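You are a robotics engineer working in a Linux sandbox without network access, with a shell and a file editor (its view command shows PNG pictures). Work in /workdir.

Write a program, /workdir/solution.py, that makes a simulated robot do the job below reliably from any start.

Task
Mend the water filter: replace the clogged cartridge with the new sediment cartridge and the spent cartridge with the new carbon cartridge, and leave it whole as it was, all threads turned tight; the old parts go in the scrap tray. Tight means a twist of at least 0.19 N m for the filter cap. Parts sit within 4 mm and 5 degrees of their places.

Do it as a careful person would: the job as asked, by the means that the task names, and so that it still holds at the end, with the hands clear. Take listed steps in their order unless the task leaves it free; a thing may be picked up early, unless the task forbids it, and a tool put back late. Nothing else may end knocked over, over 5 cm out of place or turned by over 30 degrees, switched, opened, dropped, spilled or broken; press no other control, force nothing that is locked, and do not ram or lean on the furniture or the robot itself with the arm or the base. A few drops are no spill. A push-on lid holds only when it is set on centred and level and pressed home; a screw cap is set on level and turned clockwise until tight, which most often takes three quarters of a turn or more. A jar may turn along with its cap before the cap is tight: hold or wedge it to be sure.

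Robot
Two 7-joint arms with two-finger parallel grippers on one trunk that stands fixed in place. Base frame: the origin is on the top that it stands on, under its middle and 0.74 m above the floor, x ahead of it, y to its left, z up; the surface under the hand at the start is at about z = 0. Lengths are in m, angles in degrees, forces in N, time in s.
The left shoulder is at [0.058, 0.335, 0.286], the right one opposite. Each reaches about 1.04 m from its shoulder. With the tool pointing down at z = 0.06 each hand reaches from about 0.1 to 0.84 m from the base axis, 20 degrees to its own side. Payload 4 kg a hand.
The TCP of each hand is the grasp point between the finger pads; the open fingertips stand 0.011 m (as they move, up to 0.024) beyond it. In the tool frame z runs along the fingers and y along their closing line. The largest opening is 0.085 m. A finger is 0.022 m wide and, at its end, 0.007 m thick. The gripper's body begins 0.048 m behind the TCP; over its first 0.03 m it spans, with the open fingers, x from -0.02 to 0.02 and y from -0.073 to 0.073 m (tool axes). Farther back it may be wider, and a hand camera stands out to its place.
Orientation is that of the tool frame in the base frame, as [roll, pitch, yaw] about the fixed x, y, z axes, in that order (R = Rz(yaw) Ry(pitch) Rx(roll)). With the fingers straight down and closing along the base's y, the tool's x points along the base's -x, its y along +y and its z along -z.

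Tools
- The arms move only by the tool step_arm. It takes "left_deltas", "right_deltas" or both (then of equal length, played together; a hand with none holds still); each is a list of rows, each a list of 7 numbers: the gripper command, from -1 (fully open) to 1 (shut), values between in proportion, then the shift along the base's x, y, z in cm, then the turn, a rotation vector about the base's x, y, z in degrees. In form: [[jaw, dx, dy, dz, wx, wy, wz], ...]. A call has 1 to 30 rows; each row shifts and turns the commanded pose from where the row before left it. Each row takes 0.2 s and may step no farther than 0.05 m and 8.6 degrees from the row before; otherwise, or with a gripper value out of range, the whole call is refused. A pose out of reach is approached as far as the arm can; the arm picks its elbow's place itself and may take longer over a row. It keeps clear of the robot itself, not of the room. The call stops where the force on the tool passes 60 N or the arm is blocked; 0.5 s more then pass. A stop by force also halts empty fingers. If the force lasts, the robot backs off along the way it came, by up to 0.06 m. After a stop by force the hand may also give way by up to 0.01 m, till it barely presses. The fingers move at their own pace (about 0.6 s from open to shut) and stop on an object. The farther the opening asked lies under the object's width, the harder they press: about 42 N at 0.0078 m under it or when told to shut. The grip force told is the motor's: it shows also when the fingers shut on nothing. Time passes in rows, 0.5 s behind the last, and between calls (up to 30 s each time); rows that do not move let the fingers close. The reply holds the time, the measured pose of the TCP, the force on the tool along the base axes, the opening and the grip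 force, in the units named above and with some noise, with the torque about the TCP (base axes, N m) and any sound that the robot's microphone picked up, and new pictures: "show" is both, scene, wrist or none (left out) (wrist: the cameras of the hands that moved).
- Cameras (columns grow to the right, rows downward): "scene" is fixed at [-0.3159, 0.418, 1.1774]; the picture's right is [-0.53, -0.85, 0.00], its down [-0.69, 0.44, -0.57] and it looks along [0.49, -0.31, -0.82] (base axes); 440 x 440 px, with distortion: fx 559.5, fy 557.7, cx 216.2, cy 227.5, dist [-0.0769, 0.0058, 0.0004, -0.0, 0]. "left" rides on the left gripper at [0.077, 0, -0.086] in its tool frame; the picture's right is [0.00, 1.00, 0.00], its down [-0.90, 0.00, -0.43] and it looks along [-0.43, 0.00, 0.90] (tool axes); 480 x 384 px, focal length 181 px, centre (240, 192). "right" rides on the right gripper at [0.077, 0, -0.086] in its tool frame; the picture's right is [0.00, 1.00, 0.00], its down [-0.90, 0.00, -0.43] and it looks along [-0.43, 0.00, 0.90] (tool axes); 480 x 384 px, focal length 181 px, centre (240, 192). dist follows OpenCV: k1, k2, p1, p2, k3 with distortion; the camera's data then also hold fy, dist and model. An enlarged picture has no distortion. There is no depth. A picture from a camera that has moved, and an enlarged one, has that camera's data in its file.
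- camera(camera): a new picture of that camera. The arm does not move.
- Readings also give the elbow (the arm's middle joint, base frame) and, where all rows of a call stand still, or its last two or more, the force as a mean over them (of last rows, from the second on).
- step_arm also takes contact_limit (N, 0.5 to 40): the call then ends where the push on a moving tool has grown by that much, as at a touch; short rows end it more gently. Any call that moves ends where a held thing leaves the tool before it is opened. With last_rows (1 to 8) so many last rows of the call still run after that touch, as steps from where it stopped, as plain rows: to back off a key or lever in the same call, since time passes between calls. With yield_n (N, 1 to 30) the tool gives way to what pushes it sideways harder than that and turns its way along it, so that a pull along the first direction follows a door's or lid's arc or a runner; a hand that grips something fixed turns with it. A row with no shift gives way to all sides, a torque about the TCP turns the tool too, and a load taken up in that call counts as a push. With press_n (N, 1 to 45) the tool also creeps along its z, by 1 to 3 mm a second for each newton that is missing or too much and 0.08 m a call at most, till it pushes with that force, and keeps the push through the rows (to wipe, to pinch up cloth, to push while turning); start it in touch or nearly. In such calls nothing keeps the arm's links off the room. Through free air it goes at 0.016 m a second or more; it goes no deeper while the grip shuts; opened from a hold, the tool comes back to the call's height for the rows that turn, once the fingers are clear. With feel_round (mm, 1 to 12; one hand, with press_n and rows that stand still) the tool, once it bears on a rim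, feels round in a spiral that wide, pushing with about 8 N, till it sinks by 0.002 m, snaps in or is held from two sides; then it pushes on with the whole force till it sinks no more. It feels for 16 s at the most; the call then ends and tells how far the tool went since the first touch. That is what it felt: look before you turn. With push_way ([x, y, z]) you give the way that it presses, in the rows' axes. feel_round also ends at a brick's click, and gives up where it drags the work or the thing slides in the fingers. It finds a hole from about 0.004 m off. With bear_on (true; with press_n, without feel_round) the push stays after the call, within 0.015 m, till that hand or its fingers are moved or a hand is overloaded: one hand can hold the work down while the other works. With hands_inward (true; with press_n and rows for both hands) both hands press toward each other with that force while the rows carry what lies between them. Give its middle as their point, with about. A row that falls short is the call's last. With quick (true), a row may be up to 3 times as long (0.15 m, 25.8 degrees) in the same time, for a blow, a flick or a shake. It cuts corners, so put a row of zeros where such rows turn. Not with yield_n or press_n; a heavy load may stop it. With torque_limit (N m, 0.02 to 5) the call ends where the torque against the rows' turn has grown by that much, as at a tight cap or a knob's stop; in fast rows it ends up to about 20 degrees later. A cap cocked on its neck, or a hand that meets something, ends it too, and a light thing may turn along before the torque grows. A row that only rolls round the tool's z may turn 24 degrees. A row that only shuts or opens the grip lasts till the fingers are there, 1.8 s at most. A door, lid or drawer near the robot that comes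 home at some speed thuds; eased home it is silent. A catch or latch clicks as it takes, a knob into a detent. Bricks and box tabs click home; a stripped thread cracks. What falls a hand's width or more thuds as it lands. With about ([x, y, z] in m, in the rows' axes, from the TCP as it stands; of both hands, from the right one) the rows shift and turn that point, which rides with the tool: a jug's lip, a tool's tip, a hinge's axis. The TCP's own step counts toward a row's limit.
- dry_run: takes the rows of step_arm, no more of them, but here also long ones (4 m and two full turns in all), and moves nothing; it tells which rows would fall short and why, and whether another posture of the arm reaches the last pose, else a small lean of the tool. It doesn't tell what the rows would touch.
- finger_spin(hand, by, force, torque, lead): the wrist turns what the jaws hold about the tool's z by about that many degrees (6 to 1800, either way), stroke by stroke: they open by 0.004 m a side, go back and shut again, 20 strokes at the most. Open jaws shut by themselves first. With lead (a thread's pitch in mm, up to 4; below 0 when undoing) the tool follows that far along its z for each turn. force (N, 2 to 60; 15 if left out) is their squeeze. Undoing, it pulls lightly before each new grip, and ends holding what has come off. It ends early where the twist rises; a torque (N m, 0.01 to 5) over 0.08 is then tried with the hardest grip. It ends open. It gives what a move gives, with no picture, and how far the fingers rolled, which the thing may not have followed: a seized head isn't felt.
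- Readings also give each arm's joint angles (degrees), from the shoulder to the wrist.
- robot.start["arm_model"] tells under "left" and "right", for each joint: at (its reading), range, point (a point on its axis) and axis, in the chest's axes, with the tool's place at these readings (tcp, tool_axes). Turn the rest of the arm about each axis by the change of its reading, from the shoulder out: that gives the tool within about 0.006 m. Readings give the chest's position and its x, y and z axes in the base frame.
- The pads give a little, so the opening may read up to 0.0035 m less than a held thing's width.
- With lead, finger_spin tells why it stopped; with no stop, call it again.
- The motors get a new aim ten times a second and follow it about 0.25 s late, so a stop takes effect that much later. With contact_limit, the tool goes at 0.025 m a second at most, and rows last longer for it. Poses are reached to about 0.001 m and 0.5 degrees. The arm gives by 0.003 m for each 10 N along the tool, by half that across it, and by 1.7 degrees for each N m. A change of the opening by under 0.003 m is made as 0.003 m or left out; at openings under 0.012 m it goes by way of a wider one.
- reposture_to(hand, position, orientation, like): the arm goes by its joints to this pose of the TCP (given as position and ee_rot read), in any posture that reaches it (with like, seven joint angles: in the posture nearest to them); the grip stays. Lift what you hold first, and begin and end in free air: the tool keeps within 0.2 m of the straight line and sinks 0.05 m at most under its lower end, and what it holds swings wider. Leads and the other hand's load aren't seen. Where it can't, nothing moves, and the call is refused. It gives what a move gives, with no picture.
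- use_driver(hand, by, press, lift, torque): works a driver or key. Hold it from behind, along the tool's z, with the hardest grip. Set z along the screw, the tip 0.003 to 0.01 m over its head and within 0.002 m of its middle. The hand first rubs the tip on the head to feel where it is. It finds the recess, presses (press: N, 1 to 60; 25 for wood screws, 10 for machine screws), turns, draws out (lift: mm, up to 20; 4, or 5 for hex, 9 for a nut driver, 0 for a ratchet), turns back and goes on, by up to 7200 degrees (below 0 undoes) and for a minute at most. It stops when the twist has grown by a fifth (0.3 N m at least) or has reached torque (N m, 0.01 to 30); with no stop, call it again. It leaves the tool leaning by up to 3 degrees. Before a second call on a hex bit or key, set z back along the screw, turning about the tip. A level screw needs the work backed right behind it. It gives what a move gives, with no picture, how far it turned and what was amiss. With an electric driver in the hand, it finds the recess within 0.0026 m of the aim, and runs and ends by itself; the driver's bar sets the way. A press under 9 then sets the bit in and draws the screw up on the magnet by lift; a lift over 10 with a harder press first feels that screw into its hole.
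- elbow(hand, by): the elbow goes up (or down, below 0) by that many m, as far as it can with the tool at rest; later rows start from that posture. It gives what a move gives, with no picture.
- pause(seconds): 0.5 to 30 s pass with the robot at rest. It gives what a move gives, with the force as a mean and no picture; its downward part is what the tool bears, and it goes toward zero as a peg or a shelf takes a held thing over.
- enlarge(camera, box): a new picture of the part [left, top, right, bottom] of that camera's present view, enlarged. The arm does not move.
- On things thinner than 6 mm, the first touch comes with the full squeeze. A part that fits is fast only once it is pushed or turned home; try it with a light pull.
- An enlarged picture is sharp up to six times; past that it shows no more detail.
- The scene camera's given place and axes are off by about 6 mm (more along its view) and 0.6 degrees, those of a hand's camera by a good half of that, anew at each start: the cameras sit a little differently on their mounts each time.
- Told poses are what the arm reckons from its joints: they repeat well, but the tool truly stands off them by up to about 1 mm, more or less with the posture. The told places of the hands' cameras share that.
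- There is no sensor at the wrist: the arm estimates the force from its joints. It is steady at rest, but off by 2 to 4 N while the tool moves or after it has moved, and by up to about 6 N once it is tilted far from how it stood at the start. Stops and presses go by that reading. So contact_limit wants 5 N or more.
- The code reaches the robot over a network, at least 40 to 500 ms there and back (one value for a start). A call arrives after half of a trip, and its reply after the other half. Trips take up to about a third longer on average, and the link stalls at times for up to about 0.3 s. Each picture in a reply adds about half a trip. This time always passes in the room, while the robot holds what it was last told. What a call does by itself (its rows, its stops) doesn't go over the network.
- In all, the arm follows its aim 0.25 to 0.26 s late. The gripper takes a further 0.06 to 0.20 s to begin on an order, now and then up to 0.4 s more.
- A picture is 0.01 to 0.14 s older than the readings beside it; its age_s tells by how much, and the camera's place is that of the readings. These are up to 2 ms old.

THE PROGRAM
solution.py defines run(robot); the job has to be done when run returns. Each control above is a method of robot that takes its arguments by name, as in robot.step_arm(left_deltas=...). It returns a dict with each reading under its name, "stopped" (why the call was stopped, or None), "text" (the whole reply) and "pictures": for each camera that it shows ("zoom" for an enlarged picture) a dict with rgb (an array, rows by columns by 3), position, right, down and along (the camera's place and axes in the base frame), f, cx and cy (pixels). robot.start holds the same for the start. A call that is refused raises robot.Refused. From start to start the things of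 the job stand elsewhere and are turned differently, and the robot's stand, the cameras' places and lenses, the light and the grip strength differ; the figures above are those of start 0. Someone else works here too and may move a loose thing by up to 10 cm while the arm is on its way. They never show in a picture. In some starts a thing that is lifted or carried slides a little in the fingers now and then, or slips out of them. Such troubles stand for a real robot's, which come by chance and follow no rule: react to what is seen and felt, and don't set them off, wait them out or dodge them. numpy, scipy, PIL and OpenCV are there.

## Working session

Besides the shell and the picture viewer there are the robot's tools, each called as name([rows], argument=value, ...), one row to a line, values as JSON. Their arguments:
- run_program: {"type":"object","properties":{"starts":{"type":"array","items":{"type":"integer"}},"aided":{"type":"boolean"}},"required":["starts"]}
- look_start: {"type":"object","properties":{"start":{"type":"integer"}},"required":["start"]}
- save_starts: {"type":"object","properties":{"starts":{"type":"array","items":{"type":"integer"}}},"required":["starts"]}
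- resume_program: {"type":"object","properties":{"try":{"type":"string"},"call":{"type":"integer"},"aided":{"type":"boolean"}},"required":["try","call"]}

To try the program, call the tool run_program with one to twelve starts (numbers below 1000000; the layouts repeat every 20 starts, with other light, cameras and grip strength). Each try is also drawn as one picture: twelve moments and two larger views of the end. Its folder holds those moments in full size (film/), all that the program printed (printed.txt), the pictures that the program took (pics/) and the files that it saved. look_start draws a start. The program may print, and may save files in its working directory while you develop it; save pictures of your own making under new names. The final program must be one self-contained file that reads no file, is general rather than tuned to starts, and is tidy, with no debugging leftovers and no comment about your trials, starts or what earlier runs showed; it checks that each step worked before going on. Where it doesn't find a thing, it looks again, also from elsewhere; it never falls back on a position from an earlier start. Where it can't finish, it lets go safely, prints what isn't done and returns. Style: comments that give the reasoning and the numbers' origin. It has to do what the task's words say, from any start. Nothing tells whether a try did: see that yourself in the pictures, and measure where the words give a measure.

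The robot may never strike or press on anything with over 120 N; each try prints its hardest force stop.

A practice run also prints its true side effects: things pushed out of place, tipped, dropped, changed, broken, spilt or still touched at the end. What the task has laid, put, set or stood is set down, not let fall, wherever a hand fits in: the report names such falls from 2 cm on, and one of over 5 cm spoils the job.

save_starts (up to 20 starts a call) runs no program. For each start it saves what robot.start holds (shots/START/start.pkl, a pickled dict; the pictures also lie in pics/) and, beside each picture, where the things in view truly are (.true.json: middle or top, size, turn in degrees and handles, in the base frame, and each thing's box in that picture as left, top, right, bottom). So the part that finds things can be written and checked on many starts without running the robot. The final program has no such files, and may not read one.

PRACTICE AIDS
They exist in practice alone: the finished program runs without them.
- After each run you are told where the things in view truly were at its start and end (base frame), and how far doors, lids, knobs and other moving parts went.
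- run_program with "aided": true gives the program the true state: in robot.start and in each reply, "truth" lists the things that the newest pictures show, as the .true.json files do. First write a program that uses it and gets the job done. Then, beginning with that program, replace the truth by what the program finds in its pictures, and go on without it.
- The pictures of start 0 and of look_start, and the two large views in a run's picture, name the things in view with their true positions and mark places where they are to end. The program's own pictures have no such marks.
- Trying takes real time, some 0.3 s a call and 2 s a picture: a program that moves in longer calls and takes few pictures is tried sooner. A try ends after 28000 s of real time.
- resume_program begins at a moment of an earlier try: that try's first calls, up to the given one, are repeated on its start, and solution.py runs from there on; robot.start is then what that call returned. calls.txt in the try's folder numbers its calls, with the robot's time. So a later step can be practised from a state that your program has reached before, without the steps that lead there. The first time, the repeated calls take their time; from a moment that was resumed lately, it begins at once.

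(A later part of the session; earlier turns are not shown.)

```bash
cd /workdir && cat src/b_arm.py
```

```text
# -------------------------------------------------------------------------------------------------------------- arms

WIDE_OPEN = 0.085
FINGER_REACH = 0.0255       # how far under the TCP the shut fingers' corners come at any lean
UPPER_ARM, FOREARM, HAND = 0.4208, 0.3146, 0.3095       # from the arm model: shoulder, elbow, wrist, TCP
FINGERS_DOWN = np.diag([1.0, -1.0, -1.0])               # the camera is then on the side of +x
# Leaning by 40, the hand has its camera 17 mm over the table. From there to -50 it tips a part by a quarter turn.
LEANS = (0, 15, -15, 30, -30, 40, -50)

Pose = namedtuple('Pose', 'position axes')


class Trouble(Exception):
    """A step has not gone as it should."""


def raised(pose, by):
    return Pose(pose.position + by * UP, pose.axes)


def level_with(pose, height):
    return Pose(at_height(pose.position, height), pose.axes)


def tool_axes(yaw, lean=0):
    """Fingers down, with the camera toward `yaw`. A lean tips the wrist toward the camera's side."""
    return turn(yaw * UP) @ turn([0, lean, 0]) @ FINGERS_DOWN


def yaw_and_lean(axes):
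    """Splits tool axes into a yaw and a rotation vector that is applied before it."""
    lean = swing(-UP, axes[:, 2])
    yaw = bearing(turn(-lean) @ axes[:, 0])
    return yaw, turn(-yaw * UP) @ lean


def resting(axis):
    """The most upright way to put down a part whose top points this way in the tool's frame: its tilt, and the
    hand's lean for that."""
    slant = np.degrees(np.arctan2(axis[0], -axis[2]))
    ways = [(tilt, wrapped(tilt - slant)) for tilt in (0, 90, -90, 180)]
    return min(ways, key=lambda way: max(min(LEANS) - way[1], way[1] - max(LEANS), 5))      # 5 for a swing in the grip


def hand_spheres(pose, opening):
    """The hand as spheres (x, y, z, radius)."""
    half = opening / 2
    pads = [(x, half + 0.0035, z, 0.006) for x, z in product((-0.006, 0.006), (0.016, 0.002))]
    pairs = pads + [(0, half + 0.010, -0.018, 0.014), (0, 0.036 + half / 2.5, -0.048, 0.022), (0, 0.048, -0.072, 0.025),
                    (0.083, 0.024, -0.098, 0.028)]
    spheres = np.array([(x, side * y, z, radius) for x, y, z, radius in pairs for side in (1, -1)]
                       + [(0.045, 0, -0.115, 0.03), (0, 0, -0.085, 0.04)]
                       + [(0, 0, -z, 0.048) for z in np.arange(0.13, HAND + 0.02, 0.045)])
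    return np.column_stack([pose.position + spheres[:, :3] @ pose.axes.T, spheres[:, 3]])


class Arm:
    """One arm with its hand and camera.

    The rows of a call are steps from the commanded pose, which is not told, so it is kept here as `aim`."""

    def __init__(self, robot, side):
        self.robot, self.side = robot, side
        self.sign = 1 if side == 'left' else -1
        self.shoulder = np.array([0.058, 0.335 * self.sign, 0.286])
        self.mount = np.zeros(6)                # how its camera is off the place that is told
        self.parked = False
        self.asked_opening = WIDE_OPEN
        self.held, self.grip = None, None       # the part in the hand, and its (centre, axis) in the tool's frame
        self.note(robot.start)
        self.aim = self.pose

    def note(self, reply):
        axes = Rotation.from_euler('xyz', reply[self.side + '_ee_rot'], degrees=True).as_matrix()
        self.pose = Pose(np.array(reply[self.side + '_position']), axes)
        self.opening = reply[self.side + '_opening']
        joints = reply[self.side + '_joint angles']
        self.wrist_roll = -self.sign * joints[6]
        # The first joint ends at 175. It gets near that only if the upper arm has tipped over backward.
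        self.wound_up = abs(joints[0]) > 130
        if self.held:
            part = self.held
            part.centre, part.axis = self.pose.position + axes @ self.grip[0], axes @ self.grip[1]
            if not self.grips(part) or 'left the tool' in (reply['stopped'] or ''):
                self.held, self.aim, part.lost, part.measured = None, self.pose, True, False
                raise Trouble(f'the {part.name} slipped out of the fingers')

    def grips(self, part):
        return abs(self.opening + 0.001 - 2 * part.radius) < 0.004     # the pads give by up to 3.5 mm

    def hold(self, part):
        """Takes it that the part rides with the hand from its present place on. The jaws centre it between them."""
        self.held, part.housing = part, None
        self.grip = (part.centre - self.pose.position) @ self.pose.axes * [1, 0, 1], part.axis_in(self.pose.axes)

    def spheres(self, pose, opening):
        """The room that the hand and its load take at a pose. The load needs 1 cm less round it than the hand."""
        spheres = hand_spheres(pose, opening)
        if not self.held:
            return spheres
        (centre, axis), radius = self.grip, self.held.radius
        spine = centre + np.outer(np.linspace(-1, 1, 7) * (self.held.half - 0.5 * radius), axis)
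        return np.vstack([spheres, np.column_stack([pose.position + spine @ pose.axes.T, [radius - 0.01] * 7])])

    def placing(self, centre, yaw):
        """The pose at this yaw in which the held part can rest with its middle at `centre`."""
        axes = tool_axes(yaw, resting(self.grip[1])[1])
        return Pose(centre - axes @ self.grip[0], axes)

    # What it can reach

    def heading(self, point):
        """The yaw at which the wrist's last joint is in the middle of its range over this point."""
        return bearing(point - self.shoulder)

    def posture(self, pose):
        """With the elbow up: how far the wrist is from the shoulder, how far it is bent and how far it is rolled."""
        reach = pose.position - HAND * pose.axes[:, 2] - self.shoulder
        distance, way = np.linalg.norm(reach), unit(reach)
        along = (UPPER_ARM ** 2 - FOREARM ** 2 + distance ** 2) / (2 * distance)
        elbow = along * way + np.sqrt(max(UPPER_ARM ** 2 - along ** 2, 0)) * unit(UP - way[2] * way)
        forearm = unit(reach - elbow) @ pose.axes
        return distance, np.degrees(np.arccos(forearm[2])), bearing(forearm)

    def reaches(self, pose, most_roll=145):
        """The joints allow 0.243 to 0.735 m, a bend of 117 and a roll of 175. The rest is margin, also because the
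        arm sets its elbow as it likes. A wrist right over the shoulder would swing the whole arm round, and one
        more than 0.2 m over the middle would meet the other arm."""
        distance, bend, roll = self.posture(pose)
        wrist = pose.position - HAND * pose.axes[:, 2]
        return (0.26 < distance < 0.705 and 15 < bend < 110 and abs(roll) < most_roll
                and apart(wrist, self.shoulder) > 0.15 and self.sign * wrist[1] > -0.2)

    def path(self, start, goal, step):
        """Poses from start to goal. The wrist goes round the shoulder and rolls the way that its joint allows."""
        ends = start, goal
        (yaw, lean), (last_yaw, last_lean) = (yaw_and_lean(end.axes) for end in ends)
        first, last = (end.position - HAND * end.axes[:, 2] - self.shoulder for end in ends)

        def poses(yaw_change, count):
            for share in np.linspace(0, 1, count + 1):
                # The wrist cannot lean far to every side, so it is upright in the middle of a long turn.
                before, after = np.maximum(1 - (3 if abs(yaw_change) > 45 else 1) * np.array([share, 1 - share]), 0)
                axes = turn((yaw + share * yaw_change) * UP) @ turn(before * lean + after * last_lean) @ FINGERS_DOWN
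                radius = (1 - share) * np.hypot(*first[:2]) + share * np.hypot(*last[:2])
                heading = bearing(first) + share * wrapped(bearing(last) - bearing(first))
                wrist = self.shoulder + turn(heading * UP) @ [radius, 0, 0]
                height = (1 - share) * start.position[2] + share * goal.position[2]
                yield Pose(at_height(wrist + HAND * axes[:, 2], height), axes)

        def last_roll(yaw_change):
            rolls = np.unwrap([self.posture(pose)[2] for pose in poses(yaw_change, 16)], period=360)
            return abs(rolls[-1] + 360 * round((self.wrist_roll - rolls[0]) / 360))

        change = wrapped(last_yaw - yaw)
        if abs(change) > 10 or apart(*(end.position for end in ends)) > 0.05:
            change = min((change, change - 360, change + 360), key=last_roll)
        fine = np.array(self.rows(list(poses(change, 18))))
        shift, angle = (np.linalg.norm(values, axis=1).max() for values in (fine[:, 1:4] / 100, fine[:, 4:]))
        return list(poses(change, max(1, int(np.ceil(18 * max(shift / step, angle / 8))))))     # a row may turn 8.6

    # Moving

    def rows(self, poses):
        jaw = 1 - 2 * self.asked_opening / WIDE_OPEN
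        return [[jaw, *(100 * (to.position - at.position)).tolist(),
                 *Rotation.from_matrix(to.axes @ at.axes.T).as_rotvec(degrees=True).tolist()]
                for at, to in zip(poses, poses[1:])]

    def follow(self, poses, **options):
        """Goes from the first pose, which is the aim, through the others. Returns why it was stopped, or None."""
        self.parked = False
        for first in range(0, len(poses) - 1, 30):
            piece = poses[first:first + 31]
            reply = self.robot.step_arm(**{self.side + '_deltas': self.rows(piece)}, **options)
            self.aim = piece[-1]
            self.note(reply)
            stopped = reply['stopped']
            if stopped and 'on the row' not in stopped:
                self.aim = self.pose
            elif stopped or 'press_n' in options:
                # A touch and a press change only the height; the arm gives 0.3 mm for each newton.
                height = self.pose.position[2] - 0.0003 * options.get('press_n', 0)
                self.aim = level_with(self.aim, height)
            if stopped:
                return stopped
        return None

    def arrived(self, goal):
        return (np.linalg.norm(self.pose.position - goal.position) < 0.004
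                and np.linalg.norm(self.pose.axes - goal.axes) < 0.05)      # about 2 degrees

    def move(self, goal, step=0.03):
        """Through free air. A row that is out of reach falls short without a stop, so the arrival is checked."""
        if np.allclose(self.aim.position, goal.position, atol=3e-4) and np.allclose(self.aim.axes, goal.axes, atol=3e-3):
            return
        for _ in range(2):
            poses = self.path(self.aim, goal, step)
            stopped = self.follow(poses + poses[-1:])       # a row at rest lets it settle
            if stopped:
                raise Trouble(f'the {self.side} arm was stopped: {stopped}')
            # In free air the reading is the aim but for the joints' friction, which is under a millimetre.
            if np.linalg.norm(self.pose.position - goal.position) < 0.0015 and self.arrived(goal):
                return
            self.aim = self.pose
        if not self.arrived(goal):
            raise Trouble(f'the {self.side} arm did not reach its goal')

    def feel(self, distance, limit=6, step=0.004):
        """Goes slowly up or down till it is held back. Tells whether it was. A limit under 5 N trips by itself."""
        goal = raised(self.aim, distance)
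        count = int(np.ceil(abs(distance) / step))
        stopped = self.follow([raised(self.aim, by) for by in np.linspace(0, distance, count + 1)], contact_limit=limit)
        if not stopped and not self.arrived(goal):
            self.aim = self.pose
            raise Trouble(f'the {self.side} arm did not reach its goal')
        return bool(stopped)

    def roll(self, angle, rise=0.0, **options):
        """Turns the upright tool anticlockwise as seen from above. A row may roll 24 degrees."""
        count = int(np.ceil(abs(angle) / 23.5))
        return self.follow([Pose(self.aim.position + share * rise * UP, turn(share * angle * UP) @ self.aim.axes)
                            for share in np.linspace(0, 1, count + 1)], **options)

    def open_to(self, opening):
        """0 is the full squeeze."""
        self.asked_opening = min(opening, WIDE_OPEN)
        self.follow([self.aim, self.aim])

    def command(self, name, **arguments):
        """One of the controls that move the arm by themselves."""
        reply = getattr(self.robot, name)(hand=self.side, **arguments)
        self.note(reply)
        self.aim = self.pose
        return reply

    # Looking

    def view(self):
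        return View(self.robot.camera(camera=self.side)['pictures'][self.side], self.mount, self.opening)

    def enlarge(self, wide, points):
        """An enlarged picture round these points of the present wide one."""
        pixels = wide.project(points)
        low, high = pixels.min(0), pixels.max(0)
        # The box has the picture's shape, 5 to 4; it gains nothing under a sixth of its size.
        half = np.array([5, 4]) * int(np.clip(np.ceil(np.max((high - low) / 2 / [5, 4])), 8, 48))
        middle = np.clip(np.round((low + high) / 2), half, [480, 384] - half).astype(int)
        reply = self.robot.enlarge(camera=self.side, box=[*(middle - half).tolist(), *(middle + half).tolist()])
        return View(reply['pictures']['zoom'], self.mount, self.opening)
```

```bash
cd /workdir && cat src/c_bench.py
```

```text
# ------------------------------------------------------------------------------------------------------------- bench

# The robot's fixed parts as columns. The mast leans backward from its foot.
MAST = np.array([[0, 0, 0.06, 0, 0.11], [-0.09, 0, 0.115, 0, 1]])
ROBOT = np.vstack([MAST, grid([0.06], [0.33, -0.33], [0.06], [0], [0.35])])
GOOD_FIT = 0.62     # a part that is there has edges under 0.7 of its outline or more
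MOVED = 0.13        # somebody may move a thing by 0.1 m; the rest is for the error of its last place


def table(step):
    """Points all over the table, as far as the arms reach."""
    return grid(np.arange(0, 0.8, step), span(0.7, step), [0])


def disc(centre, radius):
    return np.vstack([ring(centre, UP, share * radius, 12)[0] for share in (0.3, 0.65, 1)])


class Bench:
    """What stands where, as the pictures have shown it."""

    def __init__(self):
        # The leaflet comes first: until it is known, a corner of it looks like the filter's plate.
        self.leaflet, self.filter, self.tray = self.fixtures = [make_leaflet(), make_filter(), make_tray()]
        self.caps = [Part('first cap', ('blue',)), Part('second cap', ('blue',))]
        self.old = [Part('clogged cartridge', ('brown',), is_old=True),
                    Part('spent cartridge', ('grey', 'white', 'olive'), is_old=True)]
        self.new = [Part('sediment cartridge', ('white',)), Part('carbon cartridge', ('black', 'coal', 'green'))]
        self.parts = self.caps + self.old + self.new
        # The caps and old cartridges are found with the filter. Which old one is which shows once it is open.
        for housing, (cap, old) in enumerate(zip(self.caps, self.old)):
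            for part, height in ((cap, CAP_HOME), (old, SEATED)):
                part.housing, part.centre, part.lost, part.measured = housing, height * UP, False, True
        self.cells = table(0.02)
        self.bare = np.zeros(len(self.cells), bool)     # the cells where wood was seen last
        self.table = np.zeros((2, 2))       # its least and its greatest x and y, as far as it has been seen

    def housing(self, number):
        return self.filter.placed(HOUSINGS)[number]

    def move_filter(self, pose):
        self.filter.pose, self.filter.lost = pose, False
        for part in self.parts:
            if part.housing is not None:
                part.centre = at_height(self.housing(part.housing), part.centre[2])

    def fix_housing(self, number, place):
        """One housing has been measured; the filter then points from there to where the other was."""
        housings = self.filter.placed(HOUSINGS)
        housings[number] = at_height(place, 0)
        yaw = bearing(housings[0] - housings[1]) - 90
        self.move_filter(at_height(housings[number] - turn(yaw * UP) @ HOUSINGS[number], yaw))

    def housings_under(self, part):
        """The free housings that a part may have dropped into or onto. The hand goes on by up to 8 cm after a slip."""
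        taken = [other.housing for other in self.parts if other.is_cap == part.is_cap]
        return [number for number in (0, 1) if number not in taken and apart(part.centre, self.housing(number)) < 0.08]

    def in_tray(self, points):
        return self.tray.within(points, TRAY_HALF - 0.015)

    def on_plate(self, points):
        return self.filter.within(points, PLATE_HALF, PLATE_AHEAD)

    def restings(self, part, places):
        """The poses in which a part may rest at these places, as (centres, axes): standing, and lying."""
        heights = TRAY_FLOOR * self.in_tray(places) + PLATE_TOP * self.on_plate(places)
        grounds = np.column_stack([places[:, :2], heights])
        ways = turn(np.outer(range(0, 180, 15), UP)) @ [1.0, 0, 0]
        return [(grounds + part.half * UP, UP),
                (np.repeat(grounds + part.radius * UP, len(ways), 0), np.tile(ways, (len(places), 1)))]

    def columns(self, without=None):
        """The room that the known things take, the robot aside."""
        things = self.fixtures + [part for part in self.parts if part.housing is None or not self.filter.lost]
        return np.vstack([np.empty((0, 5))] + [it.columns() for it in things if not it.lost and it is not without])

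    def free_places(self, part, near):
        """Places on bare table where a hand has room round the part, the nearest first."""
        places = self.cells[self.bare & (self.cells[:, 0] > 0.17) & (apart(self.cells[:, None], ROBOT).min(1) > 0.2)]
        places = places[np.argsort(apart(places, near))]
        # Besides the room for the fingers, 5 cm to anything that is not wood keeps it off the table's edge.
        places = places[apart(places[:, None], self.cells[~self.bare]).min(1) > 0.05]
        spheres = np.column_stack([places, np.full(len(places), part.radius)])
        return places[gaps(spheres, np.vstack([self.columns(part), ROBOT])) > 0.06]

    def tray_places(self):
        """Toward the tray's corners, which leaves the hand room for a second cartridge."""
        return self.tray.placed(np.vstack([grid([out, -out], [-out, out], [TRAY_FLOOR]) for out in (0.045, 0.06)]))

    def room_at_sides(self, spheres):
        """How near the spheres come to the mast, or to the wall that may stand at the table's far edge."""
        return min(gaps(spheres, MAST).min(), self.table[1, 0] - np.max(spheres[:, 0] + spheres[:, 3]))

    def update(self, view, skipped=()):
        """Takes from a wide picture whatever it tells, but nothing about the skipped parts."""
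        self.measure_table(view)
        for fixture in self.fixtures:
            view.cover(np.vstack([self.columns(fixture), ROBOT]), 0.004)
            self.track_fixture(fixture, view)
        for part in self.parts:
            # A cartridge seen through a housing must not pass for a loose one, so the filter has to be known.
            if part.housing is None and part not in skipped and not self.filter.lost:
                self.cover_others(view, part)
                self.track_part(part, view)
        view.cover(np.vstack([self.columns(), ROBOT]), 0.008)
        wood, seen = view.share(('wood',), self.cells[:, None])
        self.bare[seen > 0] = wood[seen > 0] > 0

    def measure_table(self, view):
        wooden = np.sort(self.cells[view.share(('wood',), self.cells[:, None])[0] > 0, :2], axis=0)
        if len(wooden) > 10:        # a few cells may be strays
            self.table = np.array([np.minimum(self.table[0], wooden[4]), np.maximum(self.table[1], wooden[-5])])

    def track_fixture(self, fixture, view):
        """In the right place the likeness is about 0.8 or more, and it drops by 0.3 for each centimetre."""
        present = 0 if fixture.lost else fixture.likeness(view, fixture.pose)
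        gain = 0.25 if fixture is self.filter else 0.1      # the filter's place is measured better by its housings
        if not present < 1 - gain:
            return
        places = self.cells if fixture.lost else self.cells[apart(self.cells, fixture.pose) < MOVED]
        likeness, pose = fixture.search(view, (places[:, None] + np.outer(fixture.turns, UP)).reshape(-1, 3))
        if likeness < max(present + gain, 0.65):
            return
        if fixture is not self.filter:
            fixture.pose, fixture.lost = pose, False
        elif not fixture.lost or self.is_filter(view, pose):
            self.move_filter(pose)

    def is_filter(self, view, pose):
        """A white patch is taken for the filter if it has the caps that are on, or lies near where the filter was."""
        feet = self.filter.placed(HOUSINGS, pose)
        tops = [disc(at_height(feet[cap.housing], cap.centre[2] + cap.half / 2), CAP_RADIUS / 2)
                for cap in self.caps if cap.housing is not None and not cap.lost]
        if not tops:
            return apart(pose, self.filter.pose) < MOVED
        return np.min(view.share(('blue',), np.array(tops))) > 0.7

    def cover_others(self, view, part):
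        """Leaves in sight where the part may be. It can be told from the plate and the tray unless it is white."""
        columns = np.vstack([self.columns(part), ROBOT])
        view.cover(columns[(columns[:, 4] > TRAY_RIM) | ('white' in part.colours)], 0.008)

    def track_part(self, part, view):
        """In the right place the likeness is over 0.7. An old cartridge shows too little colour from above."""
        present = 0 if part.lost else part.likeness(view, part.centre, part.axis)
        if not present < (0.3 if part.measured else 0.75) or part.is_old and not part.lost:
            return
        places = table(0.008)
        places = places[np.all((places[:, :2] >= self.table[0]) & (places[:, :2] <= self.table[1]), 1)]
        if not part.lost:
            places = places[apart(places, part.centre) < MOVED]
        standing, lying = self.restings(part, places)
        found = [part.search(view, *standing)]
        if part.centre is not None and (part.lost or part.lying):
            # It may have fallen. Seen aslant, standing and lying look alike, and standing is the likelier.
            likeness, centre, axis = part.search(view, *lying)
            found.append((likeness - 0.05, centre, axis))
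        likeness, centre, axis = max(found, key=lambda result: result[0])
        if likeness > max(present + 0.15, 0.6):
            part.centre, part.axis, part.lost, part.measured = centre, axis, False, False

    def examine(self, part, wide, zoom):
        """Settles how a loose part rests: as it is thought to, or standing or lying where its colours are."""
        self.cover_others(wide, part)
        places = part.centre + offsets(span(0.06, 0.005), span(0.06, 0.005), [0])
        poses = [(part.centre, part.axis)] + [part.search(wide, *poses)[1:] for poses in self.restings(part, places)]
        if part.is_cap:
            poses += [(centre, -axis) for centre, axis in poses[1:]]
        guesses = [copy(part) for _ in poses]
        for guess, pose in zip(guesses, poses):
            guess.centre, guess.axis = pose
        (quality, *pose), guess = max(((guess.fit(zoom, 0.01), guess) for guess in guesses), key=lambda x: x[0][0])
        if quality < GOOD_FIT:
            part.lost = True
            return
        part.centre, part.axis = guess.centre, guess.axis
        part.settle(*pose)
        if part.is_cap and not part.lying:
            part.axis = -UP if part.open_upward(zoom) else UP
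```

```bash
cd /workdir && sed -n 1,380p src/d_job.py
```

```text
# --------------------------------------------------------------------------------------------------------------- job

STROKE = 282            # twelve rows of 23.5 degrees, within the wrist's range
TIGHT = 0.4             # N m: twice the twist asked for, as the wrist's estimate of it is rough
LOOKOUT = 0.38          # a height over everything; a picture from there takes in 0.45 by 1.1 m
ELBOW_UP = [-52, 12, 0, 78, 0, 90, 0]       # the joints of either arm where it is parked
VIEWPOINTS = [(0.28, 0.15), (0.28, -0.15), (0.35, 0.42), (0.35, -0.42), (0.5, 0.2), (0.5, -0.2), (0.18, 0.0),
              (0.2, 0.56), (0.2, -0.56)]
TURNS = [0] + [side * angle for angle in range(20, 121, 20) for side in (1, -1)]    # of the wrist, the least first

Way = namedtuple('Way', 'arm pose opening')


def carrying_height(part):
    """The TCP's height at which the fingers and their load pass over the housings."""
    return 0.32 if part and not part.is_cap else 0.24


def just_clear(part):
    """An opening that leaves 7 mm on each side of the part."""
    return 2 * part.radius + 0.014


def grasp_pose(part, axes):
    """A standing cap is taken just over its middle, a cartridge by the end that stands out of a housing. What lies is
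    taken square on, high enough for the fingers to clear the table, and by a leaning hand at the same places."""
    if not part.lying:
        return Pose(part.centre + (0.006 if part.is_cap else part.half - 0.002) * UP, axes)
    across = np.cross(UP, part.axis)
    axes = turn(swing(axes[:, 1], np.sign(across @ axes[:, 1]) * across)) @ axes
    toward_wrist = -(part.axis @ axes[:, 2]) * part.axis    # about 0.7 long at the full lean
    point = part.centre + (0.009 if part.is_cap else 0.068) * toward_wrist
    return Pose(point + max(0, FINGER_REACH + 0.002 - part.radius) * UP, axes)


def tilt_left(part, axes):
    """How far from upright the part has to be put down from this grasp."""
    return abs(resting(part.axis_in(axes))[0])


def serves(arm, places):
    """Whether the arm can lower a part onto one of these places."""
    return any(all(arm.reaches(Pose(at_height(place, z), tool_axes(arm.heading(place)))) for z in (0.125, 0.32))
               for place in places)


class Job:
    def __init__(self, robot):
        self.robot = robot
        self.bench = Bench()
        self.arms = [Arm(robot, 'left'), Arm(robot, 'right')]
        self.homes = [0, 1]     # the housings of the clogged and of the spent cartridge
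        self.searches = 0
        self.chosen, self.troubled = [], []     # the ways that were chosen, and those that ended in trouble

    # Getting about

    def cross(self, arm, goal):
        """Straight up, across at the lowest height that clears everything by 2 cm, and straight down. It may pass
        the mast and the wall about as closely as it does at its ends. Tells whether there was such a way."""
        columns = self.bench.columns(arm.held)
        for height in np.arange(carrying_height(arm.held), 0.5, 0.03):
            start, end = (level_with(pose, max(pose.position[2], height)) for pose in (arm.aim, goal))
            swept = [arm.spheres(pose, arm.opening) for pose in arm.path(start, end, 0.03)]
            sides = [self.bench.room_at_sides(spheres) for spheres in swept]
            if (arm.reaches(end, most_roll=160) and min(sides) > min(0.025, sides[0], sides[-1]) - 0.005
                    and gaps(np.vstack(swept), np.vstack([columns, ROBOT[:1]])).min() > 0.02):
                arm.move(start)
                arm.move(end, step=0.03 if arm.held else 0.045)
                arm.move(goal)
                return True
        return False

    def go(self, arm, goal):
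        """Directly, or else with 6 cm more room to the wall at its ends and by the open middle of its own side."""
        middle = np.array([0.35, 0.25 * arm.sign, LOOKOUT])
        first, last = (Pose(pose.position - [0.06, 0, 0], pose.axes) for pose in (arm.aim, goal))
        detours = [level_with(pose, max(pose.position[2], carrying_height(arm.held)))
                   for pose in (first, Pose(middle, tool_axes(arm.heading(middle))), last)]
        while not self.cross(arm, goal):
            if not detours:
                raise Trouble(f'the {arm.side} arm has no free way')
            self.cross(arm, detours.pop(0))

    def park(self, arm):
        """Out to its own side, out of the other arm's way, and there into its plainest posture."""
        if not arm.parked:
            place = np.array([0.3, 0.65 * arm.sign, LOOKOUT])
            yaw = arm.heading(place)
            self.go(arm, Pose(place, tool_axes(yaw)))
            arm.command('reposture_to', position=place.tolist(), orientation=[180, 0, float(yaw)], like=ELBOW_UP)
            arm.parked = True

    def travel(self, arm, goal):
        for other in self.arms:
            if other is not arm or arm.wound_up:
                self.park(other)
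        self.go(arm, goal)
        if arm.wound_up:
            self.park(arm)
            self.go(arm, goal)

    def choose(self, ways, part=None, loaded=False):
        """The first of these ways that leaves the hand 2 cm of room, or else the one with the most, or None. The arm
        has to reach it from above. A way that has ended in trouble before is the last resort."""
        columns = np.vstack([self.bench.columns(part), ROBOT])
        best, most = None, -0.002       # the spheres and columns are a little larger than the things
        for way in ways:
            arm, pose, opening = way
            if not (arm.reaches(pose) and arm.reaches(level_with(pose, max(pose.position[2], carrying_height(part))))):
                continue
            hand = arm.spheres(pose, opening) if loaded else hand_spheres(pose, opening)
            # The housing that the hand works at is no obstacle, nor is the plate round it.
            worked_at = (apart(columns, pose.position) < 0.045) & (pose.position[2] > NECK_TOP)
            room = min(gaps(hand, columns[~worked_at]).min(), self.bench.room_at_sides(hand))
            if any(arm is old.arm and apart(pose.position, old.pose.position) < 0.01
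                   and np.allclose(pose.axes, old.pose.axes, atol=0.1) for old in self.troubled):
                room = min(room, 0)
            if room > most:
                best, most = way, room
            if room > 0.02:
                break
        self.chosen = [best] if best else []
        return best

    def effort(self, arm, place):
        """In degrees of the wrist's turn: one for each centimetre of reach, and 20 for changing arms."""
        return 100 * apart(place, arm.shoulder) + 20 * arm.parked

    # Looking

    def look(self, arm, skipped=None):
        view = arm.view()
        self.bench.update(view, [skipped, *(other.held for other in self.arms)])
        return view

    def look_round(self, things, near=None):
        """From one viewpoint after another, till these things are seen. Each search begins with another turn of
        the camera, so that a wrong find is not made twice."""
        places = VIEWPOINTS if near is None else sorted([near[:2], *VIEWPOINTS], key=partial(apart, near))
        self.searches += 1
        for yaw, place in product(np.roll([70, -70, 0], self.searches), places):
            if not any(thing.lost for thing in things):
                return
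            arms = sorted(self.arms, key=lambda arm: self.effort(arm, place))
            way = self.choose(Way(arm, Pose(at_height(place, LOOKOUT), tool_axes(yaw)), WIDE_OPEN) for arm in arms)
            if way:
                self.travel(way.arm, way.pose)
                self.look(way.arm)

    def locate(self, thing, last):
        if thing.lost:
            self.look_round([thing], last)
        if thing.lost:
            raise Trouble(f'the {thing.name} is not to be seen')

    def find(self, part):
        """Makes sure that it is known where the part is and how it rests."""
        bench = self.bench
        self.locate(bench.filter, bench.filter.pose)
        last = part.centre
        for number in bench.housings_under(part) if part.lost and last is not None else []:
            part.centre = at_height(bench.housing(number), CAP_SET_ON if part.is_cap else SEATED)
            part.axis, part.housing, part.lost = UP, number, False
            with suppress(Trouble):
                self.hover(part)
                return
            part.centre, part.housing, part.lost = last, None, True
        self.locate(part, last)
        if not part.measured:
            self.examine(part)

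    def examine(self, part):
        """Takes a close look at a part whose colours alone have been seen, or that has just been let go."""
        arms = sorted(self.arms, key=lambda arm: self.effort(arm, part.centre))
        place = at_height(part.centre, carrying_height(None))
        way = self.choose((Way(arm, Pose(place, tool_axes(arm.heading(place) + by, lean)), WIDE_OPEN)
                           for lean, arm, by in product(LEANS, arms, TURNS)), part)
        if not way:
            part.lost = True
            raise Trouble(f'no hand can get at the {part.name}')
        self.travel(way.arm, way.pose)
        if part.housing is not None:
            self.sight(way.arm, part)
            return
        wide = self.look(way.arm)
        zoom = way.arm.enlarge(wide, ring(part.centre, UP, part.half + part.radius + 0.03, 12)[0])
        self.bench.examine(part, wide, zoom)
        if part.lost:
            raise Trouble(f'the {part.name} is not where it seemed to be')

    def sight(self, arm, part, rise=0.0003):
        """Measures a part that the hand is over. Its height is known to about `rise`. Returns the height seen."""
        expected, housed = part.centre, part.housing is not None
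        wide = self.look(arm, part)
        if apart(part.centre, expected) > 0.025:
            raise Trouble('the filter is not where it was')
        quality, centre, axis = part.fit(arm.enlarge(wide, part.surround(0.018)), 0.014, rise)
        if quality < GOOD_FIT:
            if housed and part.measured:
                self.bench.filter.lost = True
            else:
                part.housing, part.lost, part.measured = None, True, False
            raise Trouble(f'the {part.name} is not where it was')
        # A cartridge has play in its housing, a cap has next to none.
        if housed and (part.is_cap or apart(centre, self.bench.housing(part.housing)) > 0.004):
            self.bench.fix_housing(part.housing, centre)
        part.settle(centre, axis)
        return centre[2]

    def check_grip(self, arm, zoom):
        """Measures whether the held part has slid or swung between the pads. The jaws leave it no other way."""
        part, tool, closing = arm.held, arm.pose.position, arm.pose.axes[:, 1]
        fits = []
        for swings, tilt in (([0], 0), (span(9, 1.5), 2)):
            steps = offsets(np.arange(-16, 7) * 0.0015, span(0.003, 0.0015), swings)
            swung = turn(steps[:, 2:] * closing)
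            centres = tool + swung @ (part.centre - tool) + steps[:, :1] * UP + steps[:, 1:2] * np.cross(UP, closing)
            fits.append(zoom.fit(part.outline, centres, swung @ part.axis, (0.002,) * 3, tilt))
        # A swing has to explain the picture clearly better, and under 2.5 mm is within what the picture can tell.
        has_swung = fits[1][0] > fits[0][0] + 0.1
        quality, centre, axis = fits[1] if has_swung else fits[0]
        if quality > GOOD_FIT and (has_swung or np.linalg.norm(centre - part.centre) > 0.0025):
            part.centre, part.axis = centre, axis
            arm.hold(part)

    def sight_mouth(self, arm, number, zoom):
        """Measures an open housing past the held part and the cartridge that may stand out of it."""
        foot = self.bench.housing(number)
        inside = [[*foot[:2], CARTRIDGE_RADIUS, NECK_TOP, SEATED_TOP]] if arm.held.is_cap else []
        zoom.cover(np.vstack([arm.held.columns(), *inside]), 0.0015)
        feet = foot + offsets(span(0.01, 0.001), span(0.01, 0.001), [0])
        quality, foot, _ = zoom.fit(mouth_outline, feet, UP, (0.002, 0.002, 0.0002))
        if quality < 0.45:      # clear plastic has faint edges
            self.bench.filter.lost = True
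            raise Trouble('the housing is not where it was')
        self.bench.fix_housing(number, foot)

    # Taking

    def grasps(self, part, destinations=()):
        """The ways to take a part, the best first. A lean is worse than any turn of the wrist; worse still is an arm
        that has to hand the part on, and worst a grasp that cannot set it upright."""
        ways = []
        for arm in self.arms:
            heading = arm.heading(part.centre)
            effort = sum(self.effort(arm, place) for place in [part.centre, *destinations[:1]])
            effort += 450 * (not serves(arm, destinations))
            turns = wrapped(bearing(part.axis) - heading + np.array([0, 180])) if part.lying else TURNS
            for by, lean in product(turns, LEANS):
                pose = grasp_pose(part, tool_axes(heading + by, lean))
                cost = effort + abs(by) + 10 * abs(lean) + 12 * tilt_left(part, pose.axes)
                ways += [(cost, Way(arm, pose, WIDE_OPEN)), (cost + 140, Way(arm, pose, just_clear(part)))]
        return [way for _, way in sorted(ways, key=lambda pair: pair[0])]

    def hover(self, part, ways=None):
        """Brings a hand over the part, turned as it will take it, and measures the part. Returns the way chosen."""
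        way = self.choose(ways or self.grasps(part), part)
        if not way:
            raise Trouble(f'no hand can get at the {part.name}')
        # At 0.19 the fingers are over anything that stands on the table.
        self.travel(way.arm, level_with(way.pose, max(way.pose.position[2] + 0.06, 0.19)))
        self.sight(way.arm, part)
        return way

    def reach_for(self, part, ways):
        """Brings open fingers round the part. Returns the arm."""
        arm, grasp, opening = self.hover(part, ways)
        grasp = grasp_pose(part, grasp.axes)
        arm.open_to(opening)
        arm.move(level_with(grasp, arm.aim.position[2]))
        # It feels its way for as long as a finger may land on the part.
        arm.move(raised(grasp, 0.06))
        if arm.feel(-0.06, step=0.005):
            part.doubt()
            raise Trouble(f'the fingers met something on their way to the {part.name}')
        # It may have been moved meanwhile. Between wide open fingers it shows well enough to measure it again.
        if part.upright and opening == WIDE_OPEN:
            self.sight(arm, part)
            grasp = grasp_pose(part, grasp.axes)
            if apart(grasp.position, arm.aim.position) > 0.008:
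                raise Trouble(f'the {part.name} is not where it was')
            arm.move(grasp)
        return arm

    @staticmethod
    def squeeze(arm, part):
        arm.open_to(0)
        if not arm.grips(part):
            part.doubt()
            raise Trouble(f'the fingers missed the {part.name}')

    def pick(self, part, destinations):
        self.find(part)
        arm = self.reach_for(part, self.grasps(part, destinations))
        self.squeeze(arm, part)
        housing = part.housing
        arm.hold(part)
        # The filter weighs about 15 N, so less than that tells whether a cartridge comes out by itself.
        if housing is not None and arm.feel(0.006, limit=12, step=0.003):
            arm.held, part.housing, part.centre = None, housing, at_height(part.centre, SEATED)
            raise Trouble(f'the {part.name} is stuck')
        arm.move(level_with(arm.aim, carrying_height(part)), step=0.025)
        return arm

    def fetch(self, part, destinations):
        """Ends with the part in a hand that can put it at one of the destinations. Where a grasp is no good for that,
        the part is put on the table, as upright as can be, and taken again."""
        for _ in range(5):
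            arm = self.pick(part, destinations)
            tilt, lean = resting(arm.grip[1])
            if serves(arm, destinations) and tilt == 0 and abs(lean) < 35:
                return arm
            self.set_aside(arm, destinations)
        raise Trouble(f'the {part.name} cannot be brought to its place')

    # Putting

    def can_be_righted(self, arm, pose):
        """Whether the held part, put down at this pose, is upright or will be more so after the next grasp."""
        tilt, later = tilt_left(arm.held, arm.pose.axes), copy(arm.held)
        later.centre, later.axis = pose.position + pose.axes @ arm.grip[0], pose.axes @ arm.grip[1]
        way = tilt and self.choose(self.grasps(later), arm.held)
        return not tilt or way and tilt_left(later, way.pose.axes) < tilt

    def carry(self, arm, centres):
        """Brings the held part over the first of these places for its middle that the hand can get at, and 35 mm
        back from there, so that it does not hide the place from the camera. Returns the place."""
        poses = (arm.placing(centre, arm.heading(centre) + by) for centre, by in product(centres, TURNS))
        way = self.choose((Way(arm, pose, just_clear(arm.held)) for pose in poses
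                           if arm.reaches(pose) and self.can_be_righted(arm, pose)), arm.held, loaded=True)
        if not way:
            raise Trouble(f'there is no place for the {arm.held.name}')
        position, axes = way.pose
        back = -0.035 * np.cross(UP, axes[:, 1])
        hover = Pose(at_height(position + back, carrying_height(arm.held)), axes)
        self.travel(arm, hover if arm.reaches(hover) else level_with(way.pose, hover.position[2]))
        return position + axes @ arm.grip[0]

    @staticmethod
    def lower(arm, centre, clear):
        """Lowers the held part till it touches, slowly from `clear` over its place. Returns how much too high it is."""
        pose = arm.placing(centre, yaw_and_lean(arm.aim.axes)[0])
        arm.move(level_with(pose, arm.aim.position[2]))
        arm.move(raised(pose, clear))
        if not arm.feel(-clear - 0.008, step=0.005 if clear > 0.1 else 0.003):
            raise Trouble(f'the {arm.held.name} did not come to rest')
        return arm.held.centre[2] - centre[2]

    @staticmethod
    def withdraw(arm):
        """Opens the fingers no more than they need, till they are over the things."""
        if not arm.asked_opening:
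            arm.open_to(arm.opening + 0.015)
        arm.move(level_with(arm.aim, max(arm.aim.position[2], carrying_height(None))))
        arm.open_to(WIDE_OPEN)

    def release(self, arm, height, housing=None):
        """Lets go of a part that rests with its middle at this height, and sees from above that it has stayed."""
        part, arm.held = arm.held, None
        part.centre = place = at_height(part.centre, height)
        part.settle(place, part.axis)
        part.housing, part.measured = housing, False
        self.withdraw(arm)
        self.find(part)
        if np.linalg.norm(part.centre - place) > 0.02:
            raise Trouble(f'the {part.name} did not stay where it was put')

    def set_down(self, arm, places, ground):
        """Puts the held part on the first of places() that is still free when it is seen from above."""
        part = arm.held
        for _ in range(4):
            up = (part.radius if abs(resting(arm.grip[1])[0]) == 90 else part.half) * UP
            centre = self.carry(arm, places() + up)
            wide = self.look(arm)
            wide.cover(part.columns(), 0.004)
            share, seen = wide.share((ground,), disc(centre - up, part.radius + 0.012))
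            if (share > 0.8 or seen < 0.2) and np.any(apart(places(), centre) < 0.012):
                self.check_grip(arm, arm.enlarge(wide, part.surround(0.015)))
                # It may yet slide in the fingers, by 25 mm at the most. What holds it up sooner is not the ground.
```

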